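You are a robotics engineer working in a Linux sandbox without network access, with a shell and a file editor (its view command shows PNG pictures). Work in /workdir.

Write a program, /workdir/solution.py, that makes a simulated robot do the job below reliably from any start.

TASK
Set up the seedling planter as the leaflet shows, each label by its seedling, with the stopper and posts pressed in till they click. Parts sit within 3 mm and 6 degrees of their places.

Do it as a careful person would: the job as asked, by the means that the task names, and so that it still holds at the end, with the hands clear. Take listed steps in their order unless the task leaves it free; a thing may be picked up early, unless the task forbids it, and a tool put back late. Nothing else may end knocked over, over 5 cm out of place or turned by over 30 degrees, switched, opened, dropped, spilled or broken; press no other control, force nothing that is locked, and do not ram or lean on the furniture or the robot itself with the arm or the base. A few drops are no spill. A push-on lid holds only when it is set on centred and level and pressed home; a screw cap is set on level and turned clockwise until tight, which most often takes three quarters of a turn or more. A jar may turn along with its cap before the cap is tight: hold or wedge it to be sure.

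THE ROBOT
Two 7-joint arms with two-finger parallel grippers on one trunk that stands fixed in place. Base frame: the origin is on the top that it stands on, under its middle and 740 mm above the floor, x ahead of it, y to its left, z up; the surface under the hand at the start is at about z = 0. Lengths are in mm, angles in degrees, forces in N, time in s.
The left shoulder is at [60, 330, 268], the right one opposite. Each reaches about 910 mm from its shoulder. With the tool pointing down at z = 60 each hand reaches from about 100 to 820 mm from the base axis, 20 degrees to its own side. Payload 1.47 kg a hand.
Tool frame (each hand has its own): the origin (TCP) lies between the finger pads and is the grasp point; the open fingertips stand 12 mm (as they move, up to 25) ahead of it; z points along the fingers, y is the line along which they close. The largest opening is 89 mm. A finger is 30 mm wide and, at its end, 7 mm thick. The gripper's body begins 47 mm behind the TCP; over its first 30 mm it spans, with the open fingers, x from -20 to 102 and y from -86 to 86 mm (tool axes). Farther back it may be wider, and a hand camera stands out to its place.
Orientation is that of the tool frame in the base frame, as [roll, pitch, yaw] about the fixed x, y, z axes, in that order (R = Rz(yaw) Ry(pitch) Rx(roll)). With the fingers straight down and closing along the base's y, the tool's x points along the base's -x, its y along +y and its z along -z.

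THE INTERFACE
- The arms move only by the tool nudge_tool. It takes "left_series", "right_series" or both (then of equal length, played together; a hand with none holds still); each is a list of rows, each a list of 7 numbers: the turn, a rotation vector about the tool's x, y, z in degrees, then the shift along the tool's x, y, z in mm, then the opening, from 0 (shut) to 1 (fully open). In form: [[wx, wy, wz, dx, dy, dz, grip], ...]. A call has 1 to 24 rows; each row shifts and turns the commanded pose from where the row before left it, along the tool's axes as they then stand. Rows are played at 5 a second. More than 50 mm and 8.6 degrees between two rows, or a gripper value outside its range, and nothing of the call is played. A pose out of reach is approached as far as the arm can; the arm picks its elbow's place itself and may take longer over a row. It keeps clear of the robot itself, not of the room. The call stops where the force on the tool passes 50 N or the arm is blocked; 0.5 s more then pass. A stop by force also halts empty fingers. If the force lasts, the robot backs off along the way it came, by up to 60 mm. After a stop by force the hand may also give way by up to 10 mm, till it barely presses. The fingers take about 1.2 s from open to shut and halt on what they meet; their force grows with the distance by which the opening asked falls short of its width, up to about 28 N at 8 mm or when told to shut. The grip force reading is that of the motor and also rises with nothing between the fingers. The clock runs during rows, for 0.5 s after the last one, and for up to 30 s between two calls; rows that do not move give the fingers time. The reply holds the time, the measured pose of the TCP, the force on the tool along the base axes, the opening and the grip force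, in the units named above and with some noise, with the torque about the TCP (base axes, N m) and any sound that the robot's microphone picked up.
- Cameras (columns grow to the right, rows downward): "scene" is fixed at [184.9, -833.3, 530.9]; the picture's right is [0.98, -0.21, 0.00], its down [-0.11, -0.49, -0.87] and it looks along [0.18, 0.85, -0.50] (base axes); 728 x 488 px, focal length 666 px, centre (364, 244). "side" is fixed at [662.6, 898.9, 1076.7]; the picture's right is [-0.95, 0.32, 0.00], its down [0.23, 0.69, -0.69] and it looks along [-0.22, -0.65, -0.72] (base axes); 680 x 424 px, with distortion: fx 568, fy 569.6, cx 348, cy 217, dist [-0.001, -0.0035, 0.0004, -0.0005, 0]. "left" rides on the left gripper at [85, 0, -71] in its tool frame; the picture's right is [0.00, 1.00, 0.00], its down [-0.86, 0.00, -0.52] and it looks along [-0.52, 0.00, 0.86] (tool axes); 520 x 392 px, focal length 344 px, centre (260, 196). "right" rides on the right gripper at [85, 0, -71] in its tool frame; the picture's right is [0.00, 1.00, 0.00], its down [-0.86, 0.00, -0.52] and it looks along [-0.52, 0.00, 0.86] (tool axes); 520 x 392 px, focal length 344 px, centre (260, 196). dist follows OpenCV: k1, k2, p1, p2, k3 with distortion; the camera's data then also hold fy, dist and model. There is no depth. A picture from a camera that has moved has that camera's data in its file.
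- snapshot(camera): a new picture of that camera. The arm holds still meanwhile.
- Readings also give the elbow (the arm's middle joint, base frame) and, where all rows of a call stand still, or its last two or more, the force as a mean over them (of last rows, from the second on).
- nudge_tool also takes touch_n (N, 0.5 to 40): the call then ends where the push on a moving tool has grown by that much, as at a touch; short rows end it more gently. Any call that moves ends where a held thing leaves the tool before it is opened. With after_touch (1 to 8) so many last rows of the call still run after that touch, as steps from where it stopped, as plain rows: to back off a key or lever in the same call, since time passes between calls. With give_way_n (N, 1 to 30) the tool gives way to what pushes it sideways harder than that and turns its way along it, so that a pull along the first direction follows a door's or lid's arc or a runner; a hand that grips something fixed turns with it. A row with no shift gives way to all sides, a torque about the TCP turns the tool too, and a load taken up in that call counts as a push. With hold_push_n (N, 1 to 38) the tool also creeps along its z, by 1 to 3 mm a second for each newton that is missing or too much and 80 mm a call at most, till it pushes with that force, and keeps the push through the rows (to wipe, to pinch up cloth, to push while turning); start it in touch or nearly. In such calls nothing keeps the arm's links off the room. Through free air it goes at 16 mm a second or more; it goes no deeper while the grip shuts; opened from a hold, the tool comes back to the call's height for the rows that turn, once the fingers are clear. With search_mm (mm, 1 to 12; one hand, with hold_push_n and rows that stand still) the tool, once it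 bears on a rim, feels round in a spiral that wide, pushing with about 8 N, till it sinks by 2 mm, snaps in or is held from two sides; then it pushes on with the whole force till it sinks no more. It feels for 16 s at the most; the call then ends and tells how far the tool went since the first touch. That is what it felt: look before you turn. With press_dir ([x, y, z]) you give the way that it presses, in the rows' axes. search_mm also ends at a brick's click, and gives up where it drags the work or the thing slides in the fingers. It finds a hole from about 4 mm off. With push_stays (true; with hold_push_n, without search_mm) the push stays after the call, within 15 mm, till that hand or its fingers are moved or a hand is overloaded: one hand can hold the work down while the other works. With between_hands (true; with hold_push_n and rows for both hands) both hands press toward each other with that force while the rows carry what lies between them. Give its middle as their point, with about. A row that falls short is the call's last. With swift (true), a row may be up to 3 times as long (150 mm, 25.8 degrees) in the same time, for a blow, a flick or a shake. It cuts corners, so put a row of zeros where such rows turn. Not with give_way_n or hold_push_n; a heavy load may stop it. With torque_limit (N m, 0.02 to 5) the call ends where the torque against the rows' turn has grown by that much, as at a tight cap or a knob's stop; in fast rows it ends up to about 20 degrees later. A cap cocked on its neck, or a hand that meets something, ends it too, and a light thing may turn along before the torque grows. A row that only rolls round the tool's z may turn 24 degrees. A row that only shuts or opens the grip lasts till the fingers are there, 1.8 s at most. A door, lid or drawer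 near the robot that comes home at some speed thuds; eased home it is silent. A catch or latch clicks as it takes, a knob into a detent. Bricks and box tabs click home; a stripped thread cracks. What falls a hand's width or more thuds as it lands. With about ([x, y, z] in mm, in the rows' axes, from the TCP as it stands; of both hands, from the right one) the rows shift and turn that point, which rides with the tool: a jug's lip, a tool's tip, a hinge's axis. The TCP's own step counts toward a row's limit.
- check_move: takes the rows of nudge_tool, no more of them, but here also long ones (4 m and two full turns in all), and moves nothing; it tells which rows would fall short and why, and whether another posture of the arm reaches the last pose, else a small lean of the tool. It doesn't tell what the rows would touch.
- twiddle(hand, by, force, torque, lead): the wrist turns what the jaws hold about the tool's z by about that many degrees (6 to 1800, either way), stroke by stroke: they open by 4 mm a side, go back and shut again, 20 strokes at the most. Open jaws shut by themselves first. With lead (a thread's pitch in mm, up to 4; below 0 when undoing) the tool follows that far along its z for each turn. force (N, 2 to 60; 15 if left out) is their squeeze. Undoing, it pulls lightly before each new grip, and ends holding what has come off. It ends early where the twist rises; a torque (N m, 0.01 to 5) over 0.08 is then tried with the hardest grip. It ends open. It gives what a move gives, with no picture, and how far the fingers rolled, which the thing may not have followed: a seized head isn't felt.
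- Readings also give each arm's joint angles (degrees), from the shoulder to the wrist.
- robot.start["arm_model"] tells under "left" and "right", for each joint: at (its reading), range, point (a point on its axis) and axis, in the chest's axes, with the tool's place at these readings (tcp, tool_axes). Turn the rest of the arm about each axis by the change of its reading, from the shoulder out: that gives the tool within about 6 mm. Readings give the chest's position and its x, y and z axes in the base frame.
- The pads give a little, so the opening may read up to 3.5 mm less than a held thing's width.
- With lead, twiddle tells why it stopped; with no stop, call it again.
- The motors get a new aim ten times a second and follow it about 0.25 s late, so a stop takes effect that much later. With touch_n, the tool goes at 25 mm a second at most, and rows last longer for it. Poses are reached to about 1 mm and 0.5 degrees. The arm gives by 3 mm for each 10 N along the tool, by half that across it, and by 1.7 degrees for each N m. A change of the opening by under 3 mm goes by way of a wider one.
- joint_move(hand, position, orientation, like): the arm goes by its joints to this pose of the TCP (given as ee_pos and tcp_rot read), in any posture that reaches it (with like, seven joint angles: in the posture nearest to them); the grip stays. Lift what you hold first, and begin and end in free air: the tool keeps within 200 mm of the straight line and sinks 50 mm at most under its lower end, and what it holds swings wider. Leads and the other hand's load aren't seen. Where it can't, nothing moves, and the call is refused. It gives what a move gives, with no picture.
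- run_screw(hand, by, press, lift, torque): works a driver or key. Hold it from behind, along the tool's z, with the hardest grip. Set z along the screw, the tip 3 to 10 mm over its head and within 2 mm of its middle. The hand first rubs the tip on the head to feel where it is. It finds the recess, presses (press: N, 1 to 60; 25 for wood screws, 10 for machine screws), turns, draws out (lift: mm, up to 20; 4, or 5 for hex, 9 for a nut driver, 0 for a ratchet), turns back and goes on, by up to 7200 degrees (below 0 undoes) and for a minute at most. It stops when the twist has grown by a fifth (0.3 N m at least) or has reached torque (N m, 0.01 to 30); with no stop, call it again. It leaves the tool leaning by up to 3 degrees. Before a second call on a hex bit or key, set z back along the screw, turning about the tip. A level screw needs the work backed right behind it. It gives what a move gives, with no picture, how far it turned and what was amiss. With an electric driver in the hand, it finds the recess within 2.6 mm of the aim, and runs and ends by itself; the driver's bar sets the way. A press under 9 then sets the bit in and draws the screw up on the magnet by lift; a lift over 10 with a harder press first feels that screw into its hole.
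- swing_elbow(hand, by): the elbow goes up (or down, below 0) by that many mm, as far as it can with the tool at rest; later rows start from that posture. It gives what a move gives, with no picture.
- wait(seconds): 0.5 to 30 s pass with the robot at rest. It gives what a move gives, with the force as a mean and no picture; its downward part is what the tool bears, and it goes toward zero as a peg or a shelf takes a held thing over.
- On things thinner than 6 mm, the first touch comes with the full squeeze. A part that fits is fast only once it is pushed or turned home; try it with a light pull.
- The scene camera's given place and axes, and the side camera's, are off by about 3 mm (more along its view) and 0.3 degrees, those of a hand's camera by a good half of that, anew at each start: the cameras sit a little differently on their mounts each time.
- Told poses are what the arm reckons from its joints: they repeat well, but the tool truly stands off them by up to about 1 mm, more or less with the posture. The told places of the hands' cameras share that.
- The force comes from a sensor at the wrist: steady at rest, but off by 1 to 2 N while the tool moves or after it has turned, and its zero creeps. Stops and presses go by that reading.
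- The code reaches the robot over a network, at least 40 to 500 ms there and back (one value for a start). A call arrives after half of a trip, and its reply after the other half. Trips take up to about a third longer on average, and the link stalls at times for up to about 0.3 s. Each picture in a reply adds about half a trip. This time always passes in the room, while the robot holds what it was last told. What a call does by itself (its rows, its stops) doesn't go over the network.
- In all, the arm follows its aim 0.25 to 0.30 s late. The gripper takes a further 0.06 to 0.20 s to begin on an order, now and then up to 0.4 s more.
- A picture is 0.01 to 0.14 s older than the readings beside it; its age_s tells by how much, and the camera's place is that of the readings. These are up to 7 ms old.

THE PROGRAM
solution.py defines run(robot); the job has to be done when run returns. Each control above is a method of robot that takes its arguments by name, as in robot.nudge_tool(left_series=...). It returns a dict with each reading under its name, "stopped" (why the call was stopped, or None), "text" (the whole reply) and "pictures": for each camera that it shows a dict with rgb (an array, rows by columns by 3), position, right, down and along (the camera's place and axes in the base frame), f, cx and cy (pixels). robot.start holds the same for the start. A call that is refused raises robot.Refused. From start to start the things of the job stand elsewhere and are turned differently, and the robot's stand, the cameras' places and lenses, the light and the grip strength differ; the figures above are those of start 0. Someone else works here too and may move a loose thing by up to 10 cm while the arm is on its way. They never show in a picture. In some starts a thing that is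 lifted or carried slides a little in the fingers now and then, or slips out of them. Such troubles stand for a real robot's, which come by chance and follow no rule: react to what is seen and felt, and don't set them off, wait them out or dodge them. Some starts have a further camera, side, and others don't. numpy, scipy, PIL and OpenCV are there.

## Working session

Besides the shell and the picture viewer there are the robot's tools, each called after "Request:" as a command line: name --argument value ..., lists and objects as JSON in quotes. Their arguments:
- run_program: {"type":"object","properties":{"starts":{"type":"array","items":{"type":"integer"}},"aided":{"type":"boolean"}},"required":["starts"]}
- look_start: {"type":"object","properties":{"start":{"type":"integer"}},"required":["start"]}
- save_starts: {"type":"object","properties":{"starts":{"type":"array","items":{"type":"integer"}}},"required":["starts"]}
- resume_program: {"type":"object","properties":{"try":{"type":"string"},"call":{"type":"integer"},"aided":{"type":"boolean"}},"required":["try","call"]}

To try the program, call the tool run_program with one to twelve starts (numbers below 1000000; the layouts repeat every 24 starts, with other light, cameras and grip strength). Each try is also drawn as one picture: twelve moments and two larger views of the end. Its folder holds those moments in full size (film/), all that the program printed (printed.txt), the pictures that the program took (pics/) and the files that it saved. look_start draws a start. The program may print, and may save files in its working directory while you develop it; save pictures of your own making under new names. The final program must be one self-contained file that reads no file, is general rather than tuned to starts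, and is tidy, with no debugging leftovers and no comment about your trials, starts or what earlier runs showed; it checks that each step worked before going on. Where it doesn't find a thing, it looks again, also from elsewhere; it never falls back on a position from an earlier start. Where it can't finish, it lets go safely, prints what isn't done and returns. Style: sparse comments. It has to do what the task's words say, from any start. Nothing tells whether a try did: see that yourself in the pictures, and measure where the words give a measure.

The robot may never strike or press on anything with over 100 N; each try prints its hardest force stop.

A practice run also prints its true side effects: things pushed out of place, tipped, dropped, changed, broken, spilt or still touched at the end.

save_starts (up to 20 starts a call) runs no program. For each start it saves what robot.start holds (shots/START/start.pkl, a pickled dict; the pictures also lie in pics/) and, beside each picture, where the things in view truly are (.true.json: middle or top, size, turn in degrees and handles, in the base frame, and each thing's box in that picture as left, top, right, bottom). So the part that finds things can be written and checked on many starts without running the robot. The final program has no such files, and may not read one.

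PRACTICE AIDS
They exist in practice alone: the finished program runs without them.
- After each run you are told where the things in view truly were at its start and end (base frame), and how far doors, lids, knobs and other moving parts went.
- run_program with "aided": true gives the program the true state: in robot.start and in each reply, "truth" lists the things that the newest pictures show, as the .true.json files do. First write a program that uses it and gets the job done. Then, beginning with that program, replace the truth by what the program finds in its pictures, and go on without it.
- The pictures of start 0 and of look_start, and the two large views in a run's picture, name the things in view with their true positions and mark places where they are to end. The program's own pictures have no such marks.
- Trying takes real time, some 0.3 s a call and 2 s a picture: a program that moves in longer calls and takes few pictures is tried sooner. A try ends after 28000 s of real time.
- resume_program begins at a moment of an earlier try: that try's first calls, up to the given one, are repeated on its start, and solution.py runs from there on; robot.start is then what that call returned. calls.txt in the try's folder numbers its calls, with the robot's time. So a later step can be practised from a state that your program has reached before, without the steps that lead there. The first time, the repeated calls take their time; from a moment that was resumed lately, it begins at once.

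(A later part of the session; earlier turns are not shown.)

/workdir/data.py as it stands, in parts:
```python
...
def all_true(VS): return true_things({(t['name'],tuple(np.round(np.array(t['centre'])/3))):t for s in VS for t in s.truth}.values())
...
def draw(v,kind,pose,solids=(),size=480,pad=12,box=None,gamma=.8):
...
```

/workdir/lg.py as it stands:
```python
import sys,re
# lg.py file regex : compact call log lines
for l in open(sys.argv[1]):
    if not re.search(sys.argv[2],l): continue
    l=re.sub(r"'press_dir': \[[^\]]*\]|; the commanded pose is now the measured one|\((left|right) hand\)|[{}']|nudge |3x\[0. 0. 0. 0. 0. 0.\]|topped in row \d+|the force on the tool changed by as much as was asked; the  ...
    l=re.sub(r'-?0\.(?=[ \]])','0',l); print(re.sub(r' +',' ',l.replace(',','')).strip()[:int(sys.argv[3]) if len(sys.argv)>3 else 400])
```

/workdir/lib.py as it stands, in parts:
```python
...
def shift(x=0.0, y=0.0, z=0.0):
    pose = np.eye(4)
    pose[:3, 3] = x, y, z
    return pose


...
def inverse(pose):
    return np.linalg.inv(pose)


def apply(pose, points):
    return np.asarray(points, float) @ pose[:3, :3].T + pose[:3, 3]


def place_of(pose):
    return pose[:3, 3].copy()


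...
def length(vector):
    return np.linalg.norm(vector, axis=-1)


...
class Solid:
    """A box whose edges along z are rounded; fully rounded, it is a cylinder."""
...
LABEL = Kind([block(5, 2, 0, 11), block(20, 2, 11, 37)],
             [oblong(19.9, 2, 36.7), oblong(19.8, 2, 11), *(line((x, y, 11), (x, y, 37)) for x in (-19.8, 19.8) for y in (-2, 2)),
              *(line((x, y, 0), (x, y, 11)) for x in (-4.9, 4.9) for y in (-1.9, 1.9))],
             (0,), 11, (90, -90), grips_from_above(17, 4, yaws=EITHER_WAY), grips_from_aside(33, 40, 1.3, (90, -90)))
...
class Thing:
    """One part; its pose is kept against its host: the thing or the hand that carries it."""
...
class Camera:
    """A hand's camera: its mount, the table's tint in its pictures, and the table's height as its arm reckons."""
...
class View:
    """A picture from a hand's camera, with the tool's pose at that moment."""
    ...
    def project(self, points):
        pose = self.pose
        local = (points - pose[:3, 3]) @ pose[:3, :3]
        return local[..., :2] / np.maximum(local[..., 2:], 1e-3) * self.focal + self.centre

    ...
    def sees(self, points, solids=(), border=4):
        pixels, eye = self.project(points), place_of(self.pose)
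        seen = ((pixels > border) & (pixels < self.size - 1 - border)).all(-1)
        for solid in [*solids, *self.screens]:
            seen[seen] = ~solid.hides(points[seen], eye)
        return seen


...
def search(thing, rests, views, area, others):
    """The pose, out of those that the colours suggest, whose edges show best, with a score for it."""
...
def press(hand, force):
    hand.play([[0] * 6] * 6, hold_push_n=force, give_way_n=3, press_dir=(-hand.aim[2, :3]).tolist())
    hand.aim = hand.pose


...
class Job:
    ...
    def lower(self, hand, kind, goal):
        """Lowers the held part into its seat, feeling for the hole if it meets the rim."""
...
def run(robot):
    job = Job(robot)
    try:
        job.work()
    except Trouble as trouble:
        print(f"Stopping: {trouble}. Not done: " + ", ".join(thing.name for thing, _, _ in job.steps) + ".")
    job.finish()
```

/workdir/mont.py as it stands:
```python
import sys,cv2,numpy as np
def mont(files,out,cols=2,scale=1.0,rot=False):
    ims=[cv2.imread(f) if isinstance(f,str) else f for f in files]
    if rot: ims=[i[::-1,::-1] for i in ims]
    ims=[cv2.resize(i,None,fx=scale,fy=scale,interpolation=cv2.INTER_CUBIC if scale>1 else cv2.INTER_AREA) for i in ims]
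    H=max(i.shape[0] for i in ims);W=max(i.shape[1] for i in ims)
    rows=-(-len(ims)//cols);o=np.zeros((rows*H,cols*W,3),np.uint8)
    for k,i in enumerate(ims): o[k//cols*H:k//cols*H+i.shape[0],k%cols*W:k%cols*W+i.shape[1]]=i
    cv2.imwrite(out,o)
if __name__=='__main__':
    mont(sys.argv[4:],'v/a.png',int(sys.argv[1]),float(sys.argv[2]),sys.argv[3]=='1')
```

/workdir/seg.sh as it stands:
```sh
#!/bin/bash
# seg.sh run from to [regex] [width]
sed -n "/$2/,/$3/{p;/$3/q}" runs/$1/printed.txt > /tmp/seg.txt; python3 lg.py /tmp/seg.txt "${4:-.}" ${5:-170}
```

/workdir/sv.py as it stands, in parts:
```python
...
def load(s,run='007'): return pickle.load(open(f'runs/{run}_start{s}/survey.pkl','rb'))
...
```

```bash
cd /workdir && ./seg.sh 011_start38 'FIT 40 ' 'LOWER' '^(FIT|Set|LOWER|SEARCH)' 150; ls runs/011_start38/pics | sed -n '9,12p;$p'; cat > rp.py <<'E'
from data import *
import glob,json,lib
def unpack(S): return [Solid(*s) for s in S]
class Run:
    def __init__(s,name):
        s.dir=glob.glob(f'/workdir/runs/*{name}')[-1] if '_' in name else sorted(glob.glob(f'/workdir/runs/*start{name}'))[-1]; s.log=pickle.load(open(s.dir+'/log.pkl','rb')); s.fits=s.log['fits']
        s.files=[f for f in sorted(glob.glob(s.dir+'/pics/*.png'),key=lambda f:int(f.split('/')[-1].split('_')[0])) if '/000_' not in f]
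    def view(s,n,screens=None):
        m=s.log['views'][n]; f=s.files[n-1]; pic=json.load(open(f[:-3]+'json')); pic['rgb']=cv2.imread(f)[:,:,::-1]
        c=Camera(); c.mount,c.tint=m['mount'],m['tint']; v=View(pic,m['tool'],c,m.get('gap',88)); v.tool=m['tool']; v.n=n; v.truth=m.get('truth')
        if screens is not None: v.screens=unpack(screens)
        return v
    def views(s,i): F=s.fits[i]; return [s.view(n,sc) for n,sc in zip(F['views'],F['screens'])]
    def args(s,i): F=s.fits[i]; return [getattr(lib,F['kind']),F['pose'],s.views(i),F['spread'],unpack(F['solids']),F['frame']]
    def sargs(s,i):
        F=s.fits[i]; O=[]
        for k,c,p in F['others']: O.append(Thing(k,getattr(lib,k),c)); O[-1].local=p
        return [Thing('x',getattr(lib,F['kind']),F['colour']),F['rests'],s.views(i),F['area'],O]
    def show(s,i,size=400,**k):
        F=s.fits[i]; p=F['out'][1] if F['who']=='search' else F['out'][0]
        return [draw(v,getattr(lib,F['kind']),p,unpack(F.get('solids',[])),size,**k) for v in s.views(i)[:3]]
E
rm -f v/a.png; python3 -c "
from rp import *
R=Run('38'); Q=Run('31')
mont(sum([R.show(i,box=(260,280,220)) for i in (129,131,132,134,135)],[])+Q.show(100,pad=30),'v/a.png',4)
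print(R.fits[135]['who'],R.fits[135]['out'][1:])"; grep 'FIT 13[45] ' runs/011_start38/printed.txt
```

```text
FIT 40 measure_load STOPPER [35] 4 [ 0.1 -0.3 -1.5] [ 0.3 3.6 0 ] 0.83 19
Setting the stopper: the hands cannot meet.
Setting the stopper: it sits badly in the fingers.
FIT 41 measure STOPPER [36] 2 [-1.3 -0.2 -0.1] [0 0 0.1] 0.58 22
FIT 42 measure STOPPER [37] 2 [ 0.4 -0.1 -0.1] [0 0 0.1] 0.66 23
FIT 43 measure_load STOPPER [38] 0.6 [0.1 0.1 0.1] [ 0.1 0 0 ] 0.82 18
FIT 44 measure_load STOPPER [38] 4 [ 1.9 0.1 -0.7] [ 0.2 -4.3 0 ] 0.77 17
FIT 45 measure_load STOPPER [39] 0.6 [-1. 0 -0.8] [0 -0.1 0 ] 0.64 14
FIT 46 measure_load STOPPER [39] 4 [-0.1 0 -0.7] [-0.4 -5.8 0 ] 0.91 20
FIT 47 hand_over STOPPER [40] 2 [-1.6 1.1 1.5] [0 0 0] 0.7 23
FIT 48 hand_over STOPPER [41] 1 [-0.2 0.3 0.2] [ 0 0 0] 0.65 22
FIT 49 measure_load STOPPER [42] 0.6 [-0.3 -0.4 0 ] [0.2 0.2 0 ] 0.73 22
FIT 50 measure_load STOPPER [42] 4 [ 0.2 -0.3 -0.5] [ 1.7 1.4 0 ] 0.76 22
FIT 51 measure DECK [42] 2 [ 0.5 -1.2 -0.2] [0 0 0.1] 0.86 36
LOWER STOPPER left [ 356.5 -211.9 58.7] tool [ 356.4 -212.7 95.3]
010_right.json
010_right.png
014_right.json
014_right.png
993_right.png
measure_load (np.float64(0.8888888888888888), np.int64(16))
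FIT 134 measure_load LABEL [83] 0.6 [-0.5  0.1 -0.4] [ 0.1  0.1 -0.2] 0.75 12
FIT 135 measure_load LABEL [83] 4 [0.4 0.1 2.2] [-0.   7.2  0. ] 0.89 16
```

View /workdir/v/a.png

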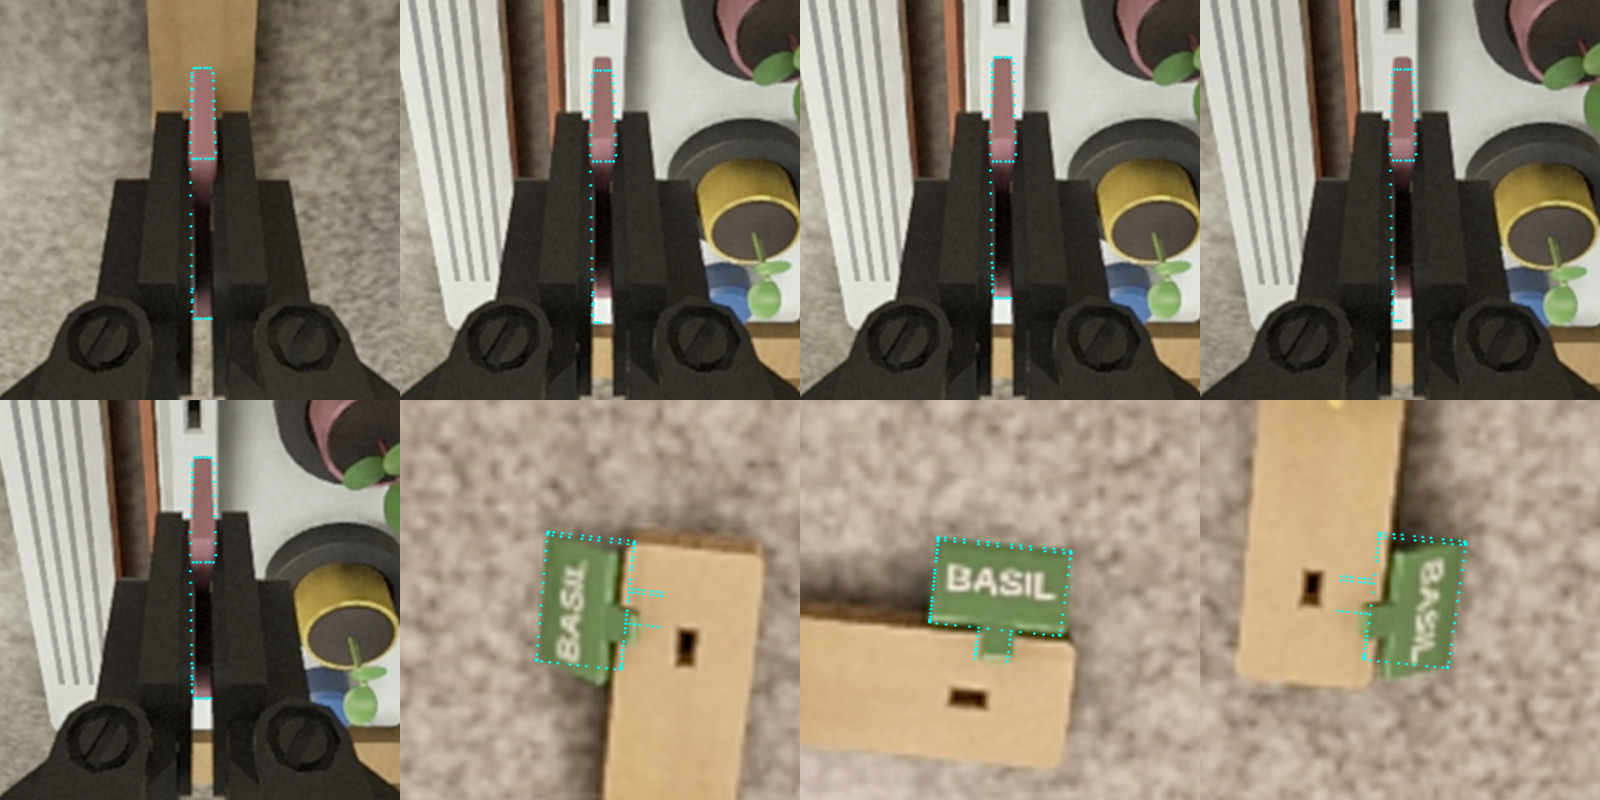

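```bash
cd /workdir && cat > st.py <<'E'
import sys,re,glob
# st.py runprefix : per start, each lowering (heights at stops), troubles
for f in sorted(sum((glob.glob(f'runs/{p}*/printed.txt') for p in sys.argv[1:]),[])):
    out=[]; z=None
    for l in open(f):
        if l.startswith('LOWER'): z=float(re.findall(r'[-\d.]+',l)[-1]); out.append(' '+l.split()[1][:3].lower())
        elif z is not None and ('touch_n' in l or 'hold_push' in l) and '->' in l:
            out.append(('p' if 'hold_push' in l else ':')+'%.0f'%(float(re.search(r'-> \[(.*?)\]',l).group(1).split(',')[2])-z)+'*'*('snap' in l))
        elif l.startswith('FIT') and ' check ' in l: z=None
        elif l.startswith(('Setting','Stopping','EXC','DROP')): z=None; out.append(' <'+re.sub(r'Setting the |the (left|right) (hand|arm) was stopped.*?hand\): |the ','',l.strip())[:46]+'>')
        elif l.startswith('SEARCH') and int(l.split()[1])>14: out.append(' S%s=%s'%(l.split()[1],re.search(r'\] ([\d.]+)',l).group(1)))
        elif 'REFUSED' in l: out.append('R')
        elif 'hand_over' in l: out.append('H')
    print(f.split('/')[1][4:],''.join(out).replace(':-0',':0')[:900])
E
python3 st.py 011_start3 | cut -c1-420; grep -h 'FIT.* check' runs/011_start3*/printed.txt | cut -d' ' -f4,7- | tr -s ' ' | tr '\n' ';'; rm -f v/a.png; python3 -c "
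from data import *
VS=views('007_start10'); T=all_true(VS); ims=[]
for t in T:
  if t.kind is LABEL:
    for sg in (1,-1):
        v=max((v for v in VS if v.sees(apply(t.pose,[[0,0,24]]))[0]),key=lambda v:(lambda e:sg*e[1]/length(e)**2)(apply(inverse(t.pose),place_of(v.pose))))
        im=draw(v,LABEL,shift(5000)@t.pose,box=[*v.project(apply(t.pose,[0,0,24])),44],size=200); cv2.putText(im,'%d'%sg,(5,20),0,.7,(0,0,255),2); ims.append(im)
mont(ims,'v/a.png',6,1)
"
```

```text
start31  dec:-1 sto:0* cup:0 cup:0 cup:35p30:0RRRRR <basil seedling: left arm finds no way to [ 228>RRRRR <basil seedling: left arm finds no way to [ 228>RRR <basil seedling: left arm finds no way to [ 228>RRR <basil seedling: left arm finds no way to [ 228>RRRRR <basil seedling: left arm finds no way to [ 228>RRR <basil seedling: left arm finds no way to [ 228>R <basil seedling: left arm finds no way to [ 228> see:4
start38  <deck: deck is not where it was.> S18=1.4 <deck: force on tool changed by as much as was > <deck: force on tool changed by as much as was > <deck: force on tool changed by as much as was > dec:-1RRRRRRRRRRRRRRRRRRRRRRRRR <stopper: hands cannot meet.> <stopper: it sits badly in fingers.>HH sto:7:8:7:0* cup:0 cup:0 cup:0 see:-1 see:-2 see:-2 lab:10:0 lab:14:5p5:5p5:5p5:5p5:5p5:5p5:5p5:8p5:5p5:7p5:5p5:8p5 <radi
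DECK [ 0.2 -0. -0.8] [0. 0.1 0.1] 0.96 90;STOPPER [ 0. -0. 0.8] [ 0.2 0.2 -0. ] 0.85 29;CUP [-0.1 -0.6 0.3] [-0.1 -0.6 -0. ] 1.0 42;CUP [ 0.3 -0.1 0.2] [-0.3 -0.5 -0. ] 1.0 42;CUP [-0. 0.3 0. ] [ 0.1 0.2 -0. ] 0.86 36;SEEDLING [-0.2 0.2 -0.5] [-0.2 -0.1 -0. ] 1.0 15;SEEDLING [-0.4 -0.3 -0.1] [ 0.7 -0.6 -0. ] 1.0 14;SEEDLING [ 0.5 0.2 -0.9] [-0.6 0.7 0. ] 0.92 12;DECK [ 0.9 -1. -0.8] [-0. 0.1 0.2] 0.93 88;STOPPER [0.1 0.1 0.4] [0.1 0.1 0. ] 0.82 28;CUP [ 0.3 0.2 -0.1] [-0.1 -0.4 -0. ] 0.95 40;CUP [ 0.1 0. -0.2] [-0.3 -0.3 -0. ] 0.98 42;CUP [ 0.8 0.1 -0.2] [-0.2 -0.1 -0. ] 1.0 42;SEEDLING [-0.2 0.4 -0.9] [-0.8 -0.4 -0. ] 1.0 14;SEEDLING [-0.2 0.4 -1. ] [-0.8 -0.2 0. ] 0.92 12;SEEDLING [ 0.1 0.5 -0.2] [-1.1 0.3 0. ] 1.0 14;LABEL [ 0.1 -0.6 -0.5] [ 0.9 -0.1 -0.1] 0.77 20;
```

View /workdir/v/a.png

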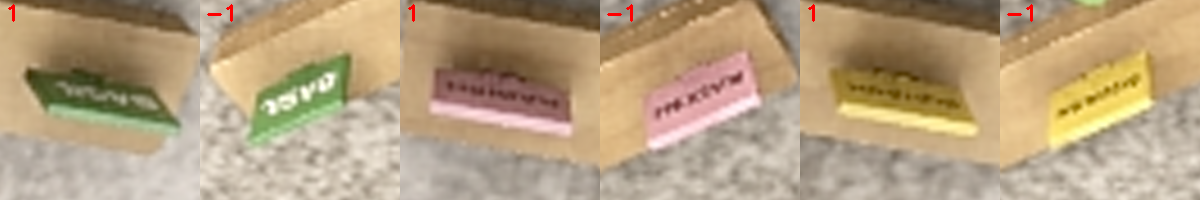

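```bash
cd /workdir && ls && wc -l src/*.py && cat build.sh && cat src/00_geometry.py src/10_kinematics.py
```

```text
__pycache__
build.sh
cal0.py
data.py
dev_log.py
dev_truth.py
ed.py
exp_meas.py
exp_phys.py
exp_survey.py
explore_base.py
geo.py
lg.py
lib.py
mock.py
mont.py
old
pics
pl.sh
rp.py
runs
seg.sh
shots
solution.py
src
st.py
start0
sv.py
t.py
t_acc.py
t_cls.py
t_col.py
t_dims.py
t_find.py
t_fit.py
t_plan.py
t_side.py
t_survey.py
tab.py
v
  147 src/00_geometry.py
  111 src/10_kinematics.py
  183 src/20_motion.py
  144 src/30_parts.py
  173 src/40_seeing.py
  114 src/50_finding.py
  106 src/60_planning.py
  163 src/70_scene.py
  238 src/80_job.py
 1379 total
#!/bin/bash
cd /workdir; python3 - "$@" <<'P'
import sys,glob
parts=[open(f).read().strip('\n') for f in sorted(glob.glob('src/[0-9]*.py'))]
open('lib.py','w').write('\n\n\n'.join(parts)+'\n')
parts+=[open(f).read().strip('\n') for f in sys.argv[1:]]
open('solution.py','w').write('\n\n\n'.join(parts)+'\n')
P
python3 -m py_compile solution.py
"""Sets up the seedling planter: deck, stopper, net cups, seedlings, labels, posts, light bar."""
import collections
import contextlib
import itertools
import re
import warnings

import cv2
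import numpy as np
from scipy.optimize import least_squares
from scipy.spatial.transform import Rotation

UP = np.array([0.0, 0.0, 1.0])


class Trouble(Exception):
    """A step did not work."""


class NoWay(Trouble):
    """An arm cannot get to a pose."""


# ---------------------------------------------------------------- poses (4 x 4, mm and degrees)

def shift(x=0.0, y=0.0, z=0.0):
    pose = np.eye(4)
    pose[:3, 3] = x, y, z
    return pose


def turn(x=0.0, y=0.0, z=0.0):
    pose = np.eye(4)
    pose[:3, :3] = cv2.Rodrigues(np.radians([x, y, z]))[0]
    return pose


def nudged(change):
    return shift(*change[:3]) @ turn(*change[3:])


def upright(x, y, z, yaw=0.0):
    return shift(x, y, z) @ turn(z=yaw)


def pointing_down(point, yaw, pitch=0.0):
    return shift(*point) @ turn(z=yaw) @ np.diag([1.0, -1, -1, 1]) @ turn(y=pitch)


def inverse(pose):
    return np.linalg.inv(pose)


def apply(pose, points):
    return np.asarray(points, float) @ pose[:3, :3].T + pose[:3, 3]


def place_of(pose):
    return pose[:3, 3].copy()


def yaw_of(pose):
    return np.degrees(np.arctan2(pose[1, 0], pose[0, 0]))


def tilt_of(pose):
    return np.degrees(np.arccos(np.clip(pose[2, 2], -1, 1)))


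def turn_of(pose):
    return Rotation.from_matrix(pose[..., :3, :3]).as_rotvec(degrees=True)


def wrap(angle):
    return (angle + 180) % 360 - 180


def length(vector):
    return np.linalg.norm(vector, axis=-1)


def grid(*axes):
    return np.array(list(itertools.product(*axes)), float)


def plane(xs, ys, z):
    return np.stack(np.meshgrid(xs, ys, float(z)), -1)[:, :, 0]


class Solid:
    """A box whose edges along z are rounded; fully rounded, it is a cylinder."""

    def __init__(self, low, high, rounding=0.0, pose=np.eye(4)):
        self.low, self.high = np.array(low, float), np.array(high, float)
        self.rounding, self.pose = rounding, pose

    def at(self, pose):
        return Solid(self.low, self.high, self.rounding, pose @ self.pose)

    def distance(self, points):
        local = (points - self.pose[:3, 3]) @ self.pose[:3, :3]
        out = abs(local - (self.low + self.high) / 2) - (self.high - self.low) / 2
        x, y, z = out[..., 0] + self.rounding, out[..., 1] + self.rounding, out[..., 2]
        flat = np.hypot(np.maximum(x, 0), np.maximum(y, 0)) + np.minimum(np.maximum(x, y), 0) - self.rounding
        return np.hypot(np.maximum(flat, 0), np.maximum(z, 0)) + np.minimum(np.maximum(flat, z), 0)

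    def hides(self, points, eye, margin=0.0):
        """Which of the points it covers, seen from eye."""
        half = (self.high - self.low) / 2 + margin
        start = (eye - self.pose[:3, 3]) @ self.pose[:3, :3] - (self.low + self.high) / 2
        way = (points - eye) @ self.pose[:3, :3] + 1e-9
        enter, leave = (-start / way - half / abs(way)).max(-1), (-start / way + half / abs(way)).min(-1)
        if self.rounding:
            speed = length(way[..., :2]) ** 2
            middle = -way[..., :2] @ start[:2] / speed
            span = np.sqrt(np.maximum(middle ** 2 - (start[:2] @ start[:2] - half[0] ** 2) / speed, 0))
            enter, leave = np.maximum(enter, middle - span), np.minimum(leave, middle + span)
        return np.maximum(enter, 0) < np.minimum(leave, 0.999)

    def corners(self):
        r = self.rounding
        inner = grid(*zip(self.low + [r, r, 0], self.high - [r, r, 0]))
        angles = np.radians(np.arange(0, 360, 15 if r else 360))
        rim = r * np.c_[np.cos(angles), np.sin(angles), 0 * angles]
        return apply(self.pose, np.unique((inner[:, None] + rim).reshape(-1, 3), axis=0))

    def points(self, spacing):
        axes = [np.linspace(a, b, int(np.ceil((b - a) / spacing)) + 1) for a, b in zip(self.low, self.high)]
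        inner = apply(self.pose, grid(*axes))
        axis = apply(self.pose, grid(*[[c] for c in (self.low + self.high)[:2] / 2], axes[2]))
        return np.vstack([inner[self.distance(inner) < 0.1], axis, self.corners()[::3 if self.rounding else 1]])


def cylinder(radius, low, high, x=0.0, y=0.0):
    return Solid([x - radius, y - radius, low], [x + radius, y + radius, high], radius)


def block(half_x, half_y, low, high, x=0.0, y=0.0):
    return Solid([x - half_x, y - half_y, low], [x + half_x, y + half_y, high])


def clearance(centres, radii, solids, limit=80.0):
    """The least gap between sets of balls (..., n, 3) and the solids."""
    gap = np.full(centres.shape[:-2], limit)
    for solid in solids:
        gap = np.minimum(gap, (solid.distance(centres) - radii).min(-1))
    return gap
# ---------------------------------------------------------------- the robot's shape

FULL_GAP = 88.7
CAMERA_MOUNT = shift(85, 0, -70.6) @ turn(z=90) @ turn(x=-31.14)
STAND = [cylinder(45, 0, 95), Solid([-75, -28, 85], [58, 28, 130]), cylinder(18, 0, 1000).at(shift(z=100) @ turn(y=-14))]


def fingertip(gap):
    """How far the fingertips stand ahead of the TCP: the fingers swing on links."""
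    return np.sqrt(55 ** 2 - (gap / 2 - 8.9) ** 2) - 30


def finger_solids(gap):
    tip, half = fingertip(gap), gap / 2
    one = [Solid([-15, half, tip - 40], [15, half + 7, tip]),
           Solid([-16.5, half, tip - 42], [16.5, half + 12.5, tip - 9]),
           Solid([-16.5, half, tip - 75], [16.5, half + 19, tip - 38])]
    return one + [solid.at(turn(z=180)) for solid in one]


def hand_balls(gap):
    """Balls (x, y, z, radius) in the tool frame that outline the hand and its camera."""
    tip, half = fingertip(gap), gap / 2
    across = (-15, -7.5, 0, 7.5, 15)
    finger = np.vstack([grid(across, (half, half + 7), [tip], [0]),
                        grid((-16, 0, 16), [half + 12.5], (tip - 10, tip - 25), [0]),
                        grid((-16, 16), [half], (tip - 12, tip - 25, tip - 38), [0]),
                        grid((-8, 8), [half + 10], [tip - 46], [9]),
                        grid((-6, 6), [half + 23], [tip - 59], [8]),
                        grid((-6, 6), [43 + 0.385 * gap], [-42 - 0.1 * gap - 0.0019 * gap ** 2], [9])])
    body = np.vstack([grid((-18, 0, 18), (-39, -20, 0, 20, 39), [-61], [14]),
                      grid([0], (-20, 20), (-90, -125), [39]),
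                      grid([-44], (-8, 8), (-93, -108), [17]),
                      [[0, 0, -165, 48], [93, 0, -83, 21], [65, 0, -102, 10], [48, 0, -112, 10]]])
    return np.vstack([finger, finger * [1, -1, 1, 1], body])


class Arm:
    """Kinematics of one arm; all methods work on many postures at once."""

    def __init__(self, model, chest):
        self.rest = np.array(model["at"])
        self.low, self.high = np.array(model["range"]).T
        self.points = apply(chest, model["point"])
        axes = np.array(model["axis"]) @ chest[:3, :3].T
        self.axes = axes / length(axes)[:, None]
        self.cross = np.array([np.cross(np.eye(3), axis) for axis in self.axes])
        tool = shift(*model["tcp"])
        tool[:3, :3] = Rotation.from_matrix(np.array(model["tool_axes"]).T).as_matrix()
        self.tool = chest @ tool
        self.shoulder = self.points[0]
        x, y, z = self.shoulder
        self.column = [cylinder(66, 0, 12, x, y), cylinder(50, 0, z, x, y), block(25, 25, 0, 50, x - 75, y)]
        upper, elbow, wrist, flange = self.points[[2, 3, 4, 6]]
        knee = wrist + self.axes[4] * ((elbow - wrist) @ self.axes[4])
        heel = flange - 97 * self.tool[:3, 2]
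        links = [(1, self.shoulder, 85), (2, (self.shoulder + upper) / 2, 65), (2, upper, 60), (3, elbow, 80)]
        links += [(3, knee + (wrist - knee) * s, 55) for s in (0.2, 0.4, 0.6, 0.8)]
        links += [(4, wrist, 68), (5, heel, 50), (5, (heel + flange) / 2, 45)]
        self.ball_link, self.ball_centre, self.ball_radius = (np.array(column) for column in zip(*links))

    def links(self, joints):
        angle = np.radians(np.asarray(joints) - self.rest)[..., None, None]
        spin = np.eye(3) + np.sin(angle) * self.cross + (1 - np.cos(angle)) * (self.cross @ self.cross)
        moves = np.zeros(spin.shape[:-2] + (4, 4))
        moves[..., :3, :3] = spin
        moves[..., :3, 3] = self.points - (spin @ self.points[..., None])[..., 0]
        moves[..., 3, 3] = 1
        for i in range(1, 7):
            moves[..., i, :, :] = moves[..., i - 1, :, :] @ moves[..., i, :, :]
        return moves

    def pose(self, joints):
        return self.links(joints)[..., 6, :, :] @ self.tool

    def balls(self, joints):
        moves = self.links(joints)[..., self.ball_link, :, :]
        return (moves[..., :3, :3] @ self.ball_centre[..., None])[..., 0] + moves[..., :3, 3]

    def reach(self, poses, joints, free=np.ones(7), rounds=25):
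        """Walks from the given postures to the poses; returns the postures and which arrived."""
        joints = np.array(joints, float)
        for _ in range(rounds):
            moves = self.links(joints)
            now = moves[:, 6] @ self.tool
            twist = np.radians(turn_of(poses[:, :3, :3] @ now[:, :3, :3].transpose(0, 2, 1)))
            error = np.c_[(poses[:, :3, 3] - now[:, :3, 3]) / 300, twist]
            if length(error).max() < 1e-3:
                break
            axes = (moves[..., :3, :3] @ self.axes[..., None])[..., 0]
            points = (moves[..., :3, :3] @ self.points[..., None])[..., 0] + moves[..., :3, 3]
            slope = np.concatenate([np.cross(axes, now[:, None, :3, 3] - points) / 300, axes], -1) * free[:, None]
            normal = slope.transpose(0, 2, 1) @ slope + 1e-3 * np.eye(6)
            step = np.degrees(slope @ np.linalg.solve(normal, error[..., None]))[..., 0]
            joints += step / np.maximum(1, abs(step).max(1, keepdims=True) / 20)
        return joints, length(error) < 3e-3

    def slack(self, joints):
        return np.minimum(joints - self.low, self.high - joints).min(-1)

    def postures(self, poses, swivels):
        """Elbow-up postures with the third joint at the given angles."""
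        offset = poses[:, :2, 3] - 150 * poses[:, :2, 2] - self.shoulder[:2]
        bearing = np.degrees(np.arctan2(offset[:, 1], offset[:, 0]))
        yaw = np.degrees(np.arctan2(poses[:, 0, 1], -poses[:, 1, 1]))
        sense = np.sign(self.axes[0, 2])
        seeds = np.tile([0.0, -10, 0, 110, 0, 70, 0], (len(poses), 1))
        seeds[:, 0], seeds[:, 2], seeds[:, 6] = sense * bearing - swivels, swivels, sense * wrap(bearing - yaw)
        joints, arrived = self.reach(poses, seeds, np.array([1.0, 1, 0, 1, 1, 1, 1]))
        joints[:, [0, 4, 6]] = wrap(joints[:, [0, 4, 6]])
        return joints, arrived & (self.slack(joints) > 4)
```

```bash
cd /workdir && cat src/20_motion.py
```

```text
# ---------------------------------------------------------------- moving

class Body:
    """The robot's calls, with the latest readings and a count of the clicks heard."""

    def __init__(self, robot):
        self.robot, self.reading, self.clicks = robot, robot.start, 0
        self.hands = right, left = Hand(self, "right", -1), Hand(self, "left", 1)
        left.other, right.other = right, left

    def call(self, control, **arguments):
        self.reading = getattr(self.robot, control)(**arguments)
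        self.clicks += bool(re.search(r"heard:.*(snap|click)", self.reading["text"]))
        for hand in self.hands:
            lag = inverse(hand.aim) @ hand.pose
            if length(place_of(lag)) > 1.3 or length(turn_of(lag)) > 0.6:
                hand.aim = hand.pose
        return self.reading["stopped"]


class Hand:
    """One arm with its gripper and camera; aim and gap are what it was last told."""

    def __init__(self, body, name, side):
        self.body, self.name, self.side = body, name, side
        self.arm = Arm(body.reading["arm_model"][name], shift(*body.reading["chest position"]))
        self.camera = Camera()
        self.aim, self.gap, self.other = self.pose, self.opening, None
        self.held, self.hold, self.width = None, None, 0.0
        self.parking = pointing_down([240, 720 * side, 420], 65 * side)
        self.parked = self.arm.postures(self.parking[None], np.zeros(1))[0][0]
        self.refused = []

    def read(self, name):
        return np.array(self.body.reading[f"{self.name}_{name}"])

    @property
    def pose(self):
        pose = shift(*self.read("ee_pos") - self.camera.table * UP)
        pose[:3, :3] = Rotation.from_euler("xyz", self.read("tcp_rot"), degrees=True).as_matrix()
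        return pose

    @property
    def joints(self):
        return self.read("joint angles")

    @property
    def opening(self):
        return float(self.read("opening").clip(0, FULL_GAP))

    def has_dropped(self):
        self.body.call("wait", seconds=0.5)
        return self.opening < self.width - min(5, self.width / 2)

    def look(self):
        self.body.call("wait", seconds=0.5)
        return View(self.body.robot.snapshot(camera=self.name)["pictures"][self.name], self.pose, self.camera, self.opening)

    def play(self, steps, **options):
        """Plays steps (turn and shift in the tool's axes); returns why they stopped, if they did."""
        grip = float(np.clip(self.gap / FULL_GAP, 0, 1))
        for first in range(0, len(steps), 24):
            rows = [[*map(float, step), grip] for step in steps[first:first + 24]]
            for row in rows:
                self.aim = self.aim @ shift(*row[3:6]) @ turn(*row[:3])
            try:
                stopped = self.body.call("nudge_tool", **{self.name + "_series": rows}, **options)
            except self.body.robot.Refused as refusal:
                stopped = str(refusal)
            if stopped:
                self.aim = self.pose
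                return stopped
        return None

    def glide(self, target, stride=30.0, **options):
        spin, way = turn_of(inverse(self.aim) @ target), place_of(target) - place_of(self.aim)
        count = int(max(1, np.ceil(length(way) / stride), np.ceil(length(spin) / 6)))
        return self.play([[*(spin / count), *(way / count @ (self.aim @ turn(*(spin * i / count)))[:3, :3])]
                          for i in range(count)], **options)

    def move(self, target, stride=30.0, **options):
        stopped = self.glide(target, stride, **options)
        if stopped:
            raise Trouble(f"the {self.name} hand was stopped: {stopped}")

    def settle(self, target, way=-UP):
        """Creeps up to a pose along a way, working off the arm's dead band; returns the aim that gives the pose."""
        aim = target
        for left in (8, 6, 4, 2, 0):
            self.move(shift(*-left * way) @ aim, 12)
            self.body.call("wait", seconds=0.5)
            off, twist = place_of(target) - place_of(self.pose), turn_of(inverse(self.pose) @ target)
            off -= way * (off @ way)
            if length(off) < 0.3 and length(twist) < 0.35:
                break
            aim = shift(*0.8 * off) @ aim @ turn(*0.5 * twist)
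        return aim

    def set_gap(self, gap):
        self.gap = gap
        self.play([[0] * 6])

    def outline(self, joints, gap=None):
        """Centres and radii of the balls of the arm, the hand and, unless a gap is given, its load."""
        tool = hand_balls(self.opening if gap is None else gap)
        if gap is None and self.held:
            tool = np.vstack([tool, np.pad(apply(self.held.local, self.held.kind.points), ((0, 0), (0, 1)))])
        poses = self.arm.pose(joints)
        centres = tool[:, :3] @ np.swapaxes(poses[..., :3, :3], -1, -2) + poses[..., None, :3, 3]
        return np.concatenate([self.arm.balls(joints), centres], -2), np.r_[self.arm.ball_radius, tool[:, 3]]

    def self_clearance(self, centres, radii, other_outline):
        """The gap to the stand, the arm's own foot and upper arm, and the other arm; links keep further apart."""
        tool = len(self.arm.ball_radius)
        gap = np.minimum(clearance(centres, radii, STAND + self.other.arm.column),
                         clearance(centres[..., tool:, :], radii[tool:], self.arm.column))
        own = length(centres[..., tool:, None, :] - centres[..., None, :3, :]) - radii[tool:, None] - radii[:3]
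        theirs, their_radii = other_outline
        apart = length(centres[..., None, :] - theirs) - 1.35 * (radii[:, None] + their_radii)
        apart += 30 * (radii[:, None] + their_radii < 20)
        return np.minimum(gap, np.minimum(own.min((-1, -2)) + 15, apart.min((-1, -2))))

    def room(self, joints, solids):
        """For each posture, the gap to the solids or to the robot itself."""
        centres, radii = self.outline(joints)
        return np.minimum(clearance(centres[..., 2:, :], radii[2:], solids),
                          self.self_clearance(centres, radii, self.other.outline(self.other.joints)) + 10)

    def posture_for(self, pose, solids):
        swivels = np.array([0.0, -30, 30, -60, 60])
        joints, reached = self.arm.postures(np.array([pose] * len(swivels)), swivels)
        good = np.flatnonzero(reached & (self.room(joints, solids) > 15))
        return joints[good[0]] if len(good) else None

    def raised(self, joints, height):
        pose = self.arm.pose(joints)
        if pose[2, 3] > height - 15:
            return []
        pose[2, 3] = height
        lifted, reached = self.arm.reach(pose[None], joints[None])
        return [lifted[0]] if reached[0] and self.arm.slack(lifted[0]) > 1 else []

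    def routes(self, goal, solids):
        """Ways through joint space to the goal that keep clear of everything, the lowest first."""
        start = self.joints
        least = self.room(np.array([start, goal]), solids).min()
        wanted = min(25.0, least - 0.2 * abs(least) - 1)
        middle = (start + goal) / 2
        middle[:6] = middle[0] + middle[2], -12, 0, 100, 0, 90
        for detour, height in itertools.product(([], [middle]), (0, 170, 220, 280, 350, 420, 490)):
            stops = [start, *self.raised(start, height), *detour, *self.raised(goal, height), goal]
            legs = [(a, b, abs(b - a)) for a, b in zip(stops, stops[1:])]
            if all(self.room(np.linspace(a, b, int(span.max() / 3) + 2), solids).min() >= wanted for a, b, span in legs):
                yield [stop for a, b, span in legs for stop in np.linspace(a, b, int(span[:6].max() / 65) + 2)[1:]]

    def swing(self, pose, joints):
        with warnings.catch_warnings(record=True):
            angles = Rotation.from_matrix(pose[:3, :3]).as_euler("xyz", degrees=True)
        stopped = self.body.call("joint_move", hand=self.name, position=(place_of(pose) + self.camera.table * UP).tolist(),
                                 orientation=angles.tolist(), like=joints.tolist())
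        self.aim = self.pose
        if stopped:
            raise Trouble(f"the {self.name} arm was stopped on its way: {stopped}")

    def travel(self, pose, solids, joints=None):
        """Goes through free air to a pose."""
        joints = self.posture_for(pose, solids) if joints is None else joints
        if joints is None:
            raise NoWay(f"the {self.name} hand has no room at {place_of(pose).round()}")
        for skipped in (0, 3, 5, 7, 11):
            route = next(itertools.islice(self.routes(joints, solids), skipped, None), None)
            if route is None:
                break
            with contextlib.suppress(self.body.robot.Refused):
                for stop in route[:-1]:
                    self.swing(self.arm.pose(stop), stop)
                return self.swing(pose, joints)
        self.refused.append(joints)
        raise NoWay(f"the {self.name} arm finds no way to {place_of(pose).round()}")

    def park(self, solids):
        if abs(self.joints - self.parked).max() > 15:
            self.travel(self.parking, solids, self.parked)
```

```bash
cd /workdir && cat src/30_parts.py
```

```text
# ---------------------------------------------------------------- the kit

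ALONG_PIECE = np.linspace(0.07, 0.93, 7)


def line(start, end, girth=0.0):
    """An edge as short pieces of points (x, y, z, girth); with a girth, the outline of a rod about it."""
    start, end = np.array([*start, girth]), np.array([*end, girth])
    count = int(np.ceil(np.sqrt(length(end - start) / 3)))
    return start + (end - start) * (np.arange(count)[:, None] + ALONG_PIECE)[..., None] / count


def rod(radius, low, high):
    return np.vstack([line((0, 0, low), (0, 0, high), side * radius) for side in (1, -1)])


def ring(radius, z, x=0.0, y=0.0):
    count = 8 if radius < 7 else 12 if radius < 15 else 16
    angle = (np.arange(count)[:, None] + ALONG_PIECE) * 2 * np.pi / count
    return np.stack([x + radius * np.cos(angle), y + radius * np.sin(angle), z + 0 * angle, 0 * angle], -1)


def oblong(half_x, half_y, z, x=0.0, y=0.0, corner=0.0):
    a, b = half_x - corner, half_y - corner
    return np.vstack([line((x - a, y + side * half_y, z), (x + a, y + side * half_y, z)) for side in (1, -1)]
                     + [line((x + side * half_x, y - b, z), (x + side * half_x, y + b, z)) for side in (1, -1)])


Grip = collections.namedtuple("Grip", "tool width cost")


def grips_from_above(z, width, xs=(0,), y=0, yaws=(0,)):
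    """Tool poses in a part's frame with the fingertips at z; a leaning finger reaches as deep with its lower corner."""
    grips = []
    for pitch, x, yaw in itertools.product((0, -15, 15, -30, 30), xs, yaws):
        corner = -15 * np.sign(pitch)
        lean = pointing_down([corner * (1 - abs(pitch) / 50), 0, 0], 0, pitch)
        grips.append(Grip(upright(x, y, z, yaw) @ lean @ shift(-corner, 0, -fingertip(width)), width, abs(pitch) / 2 + abs(x) / 3))
    return grips


def grips_from_below(z, width):
    return [Grip(turn(x=180) @ grip.tool, width, grip.cost) for grip in grips_from_above(-z, width)]


def grips_from_aside(z, width, reach, yaws=(0,)):
    """Tool poses across a lying part that leave it free above z."""
    return [Grip(turn(z=yaw) @ pointing_down([0, 0, z - 15], 0, pitch) @ shift(z=reach - fingertip(width)), width, 10 * (pitch > 0))
            for yaw in yaws for pitch in (-90, 90)]


class Kind:
    """A part's shape, with its origin under its middle.

    turns: how it may be turned in its seat; depth: how far it goes into the seat; falls: the tilts it can lie at;
    grips: those it is set with; handles: those it is passed to the other hand with.
    """

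    def __init__(self, solids, edges, turns=(0,), depth=0.0, falls=(), grips=(), handles=()):
        self.solids, self.edges, self.turns, self.depth = solids, np.vstack(edges), turns, depth
        self.falls, self.grips, self.handles = falls, grips, handles
        self.round = len(turns) > 2
        self.points = np.vstack([solid.points(20) for solid in solids])
        self.height = self.points[:, 2].max()
        self.middle = UP * self.height / 2
        self.radius = length(self.points - self.middle).max()

    def resting(self, tilt):
        pose = turn(x=tilt) @ shift(*-self.middle)
        return shift(z=-apply(pose, self.points)[:, 2].min()) @ pose

    def visible_edges(self, pose, view, solids):
        eye = apply(inverse(pose), place_of(view.pose))
        toward, girth = eye * [1, 1, 0] / length(eye[:2]), self.edges[..., 3:]
        near = np.minimum(abs(girth) / length(eye[:2]), 1)
        pieces = self.edges[..., :3] + abs(girth) * near * toward + girth * np.sqrt(1 - near ** 2) * np.cross(UP, toward)
        probes = pieces[:, ::3]
        seen = view.sees(apply(pose, probes), solids) & (near[:, ::3, 0] < 0.7)
        for solid in self.solids:
            seen &= ~solid.hides(probes + 2 * (eye - probes) / length(eye - probes)[..., None], eye, -0.2)
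        return apply(pose, pieces[seen.all(1)])


ANY_WAY, EITHER_WAY = range(0, 360, 15), (0, 180)
BEDS = {"basil": -97, "radish": -22, "squash": 53}
ENDS = (157, -157)

TROUGH = Kind([block(142, 55, 0, 65), *(block(15, 58, 0, 76, x) for x in ENDS)],
              [*(oblong(15, 58, 76, x, corner=5) for x in ENDS), *(ring(5.05, 75.4, x) for x in ENDS),
               *(line((-140, y, z), (140, y, z)) for y, z in ((-55, 0.8), (55, 0.8), (-56, 65), (56, 65)))])
DECK = Kind([block(141, 50, 0, 10), block(125, 7, 10, 22, y=-38)],
            [oblong(141, 50, 9.9, corner=5), oblong(140.5, 49.5, 0.5, corner=5), oblong(125, 7, 22, y=-38, corner=3),
             ring(8.7, 9.5, 114, 12), *(ring(22.25, 9.5, x, 12) for x in BEDS.values()),
             *(oblong(5.15, 2.1, 21.7, x, -38) for x in BEDS.values())],
            depth=18, grips=grips_from_above(11.5, 14, (0, -25, 25), -38, EITHER_WAY))
STOPPER = Kind([cylinder(8, 0, 9), cylinder(12.8, 9, 21), cylinder(11, 21, 23)],
               [ring(8, 1), ring(12.8, 9), ring(12.8, 21), ring(11, 23), rod(12.8, 9, 21), rod(8, 1, 9)],
               ANY_WAY, 9, (180, 90), grips_from_above(11, 26), grips_from_below(6.5, 16) + grips_from_aside(7, 16, 10))
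CUP = Kind([cylinder(18.5, 0, 3), cylinder(21.7, 3, 40), cylinder(26.35, 40, 52)],
           [ring(26.3, 52), ring(26.35, 40.2), ring(18.4, 52), ring(21.7, 3), rod(26.35, 40, 52), rod(21.7, 3, 40)],
           ANY_WAY, 40, (180, 83), grips_from_above(42, 52), grips_from_below(25, 43) + grips_from_aside(33, 43, 14))
SEEDLING = Kind([cylinder(15.8, 0, 65), cylinder(15.8, 76, 87)],
                [ring(15.8, 65), ring(14.4, 65.5), ring(15.4, 1), rod(15.9, 1, 65)],
                ANY_WAY, 48, (90,), grips_from_above(50.5, 32), grips_from_aside(42, 32, 12))
LABEL = Kind([block(5, 2, 0, 11), block(20, 2, 11, 37)],
             [oblong(19.9, 2, 36.7), oblong(19.8, 2, 11), *(line((x, y, 11), (x, y, 37)) for x in (-19.8, 19.8) for y in (-2, 2)),
              *(line((x, y, 0), (x, y, 11)) for x in (-4.9, 4.9) for y in (-1.9, 1.9))],
             (0,), 11, (90, -90), grips_from_above(17, 4, yaws=EITHER_WAY), grips_from_aside(33, 40, 1.3, (90, -90)))
POST = Kind([cylinder(4.9, 0, 12), cylinder(7.9, 12, 162), cylinder(4.9, 162, 174)],
            [rod(7.9, 12, 162), ring(7.9, 12), ring(7.9, 162), ring(3.7, 174), rod(4.9, 162, 173), ring(4.9, 1), rod(4.9, 1, 12)],
            ANY_WAY, 12, (90,), grips_from_above(130, 16), grips_from_aside(102, 16, 6.5))
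BAR = Kind([block(135, 10, 0, 2.5), block(172, 22, 2.5, 18.5)],
           [oblong(172, 22, 18.1, corner=10), *(ring(5.05, 18.5, x) for x in ENDS),
            *(oblong(125, 1.5, 18.9, y=y) for y in (-12, -4, 4, 12))],
           EITHER_WAY, 12, (), grips_from_above(4, 44, (0, -25, 25)))
LABEL_HOLDER = Kind([block(110, 20, 0, 18)], [oblong(110, 20, z, corner=5) for z in (0, 18)], EITHER_WAY)
POST_HOLDER = Kind([block(90, 30, 0, 20)], [*(oblong(90, 30, z, corner=5) for z in (0, 20)), ring(9.3, 19.6, -65)])
LEAFLET = Kind([Solid([-210, 0, -4], [210, 325, 0], pose=shift(0, -96, 3) @ turn(x=54)),
                block(205, 88, 0, 20, y=8), block(205, 60, 0, 96, y=36)],
               [*(line((-210, y, z), (210, y, z)) for y, z in ((-96, 3), (95, 266))),
                *(line((x, -96, 3), (x, 95, 266)) for x in (-210, 210))])


class Thing:
    """One part; its pose is kept against its host: the thing or the hand that carries it."""

    def __init__(self, name, kind, colour):
        self.name, self.kind, self.colour = name, kind, colour
        self.host = self.local = None

    @property
    def pose(self):
        return self.local if self.host is None else self.host.pose @ self.local

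    @pose.setter
    def pose(self, pose):
        self.local = pose if self.host is None else inverse(self.host.pose) @ pose

    def rest_on(self, host):
        pose, self.host = self.pose, host
        self.pose = pose

    def solids(self):
        return [solid.at(self.pose) for solid in self.kind.solids]
```

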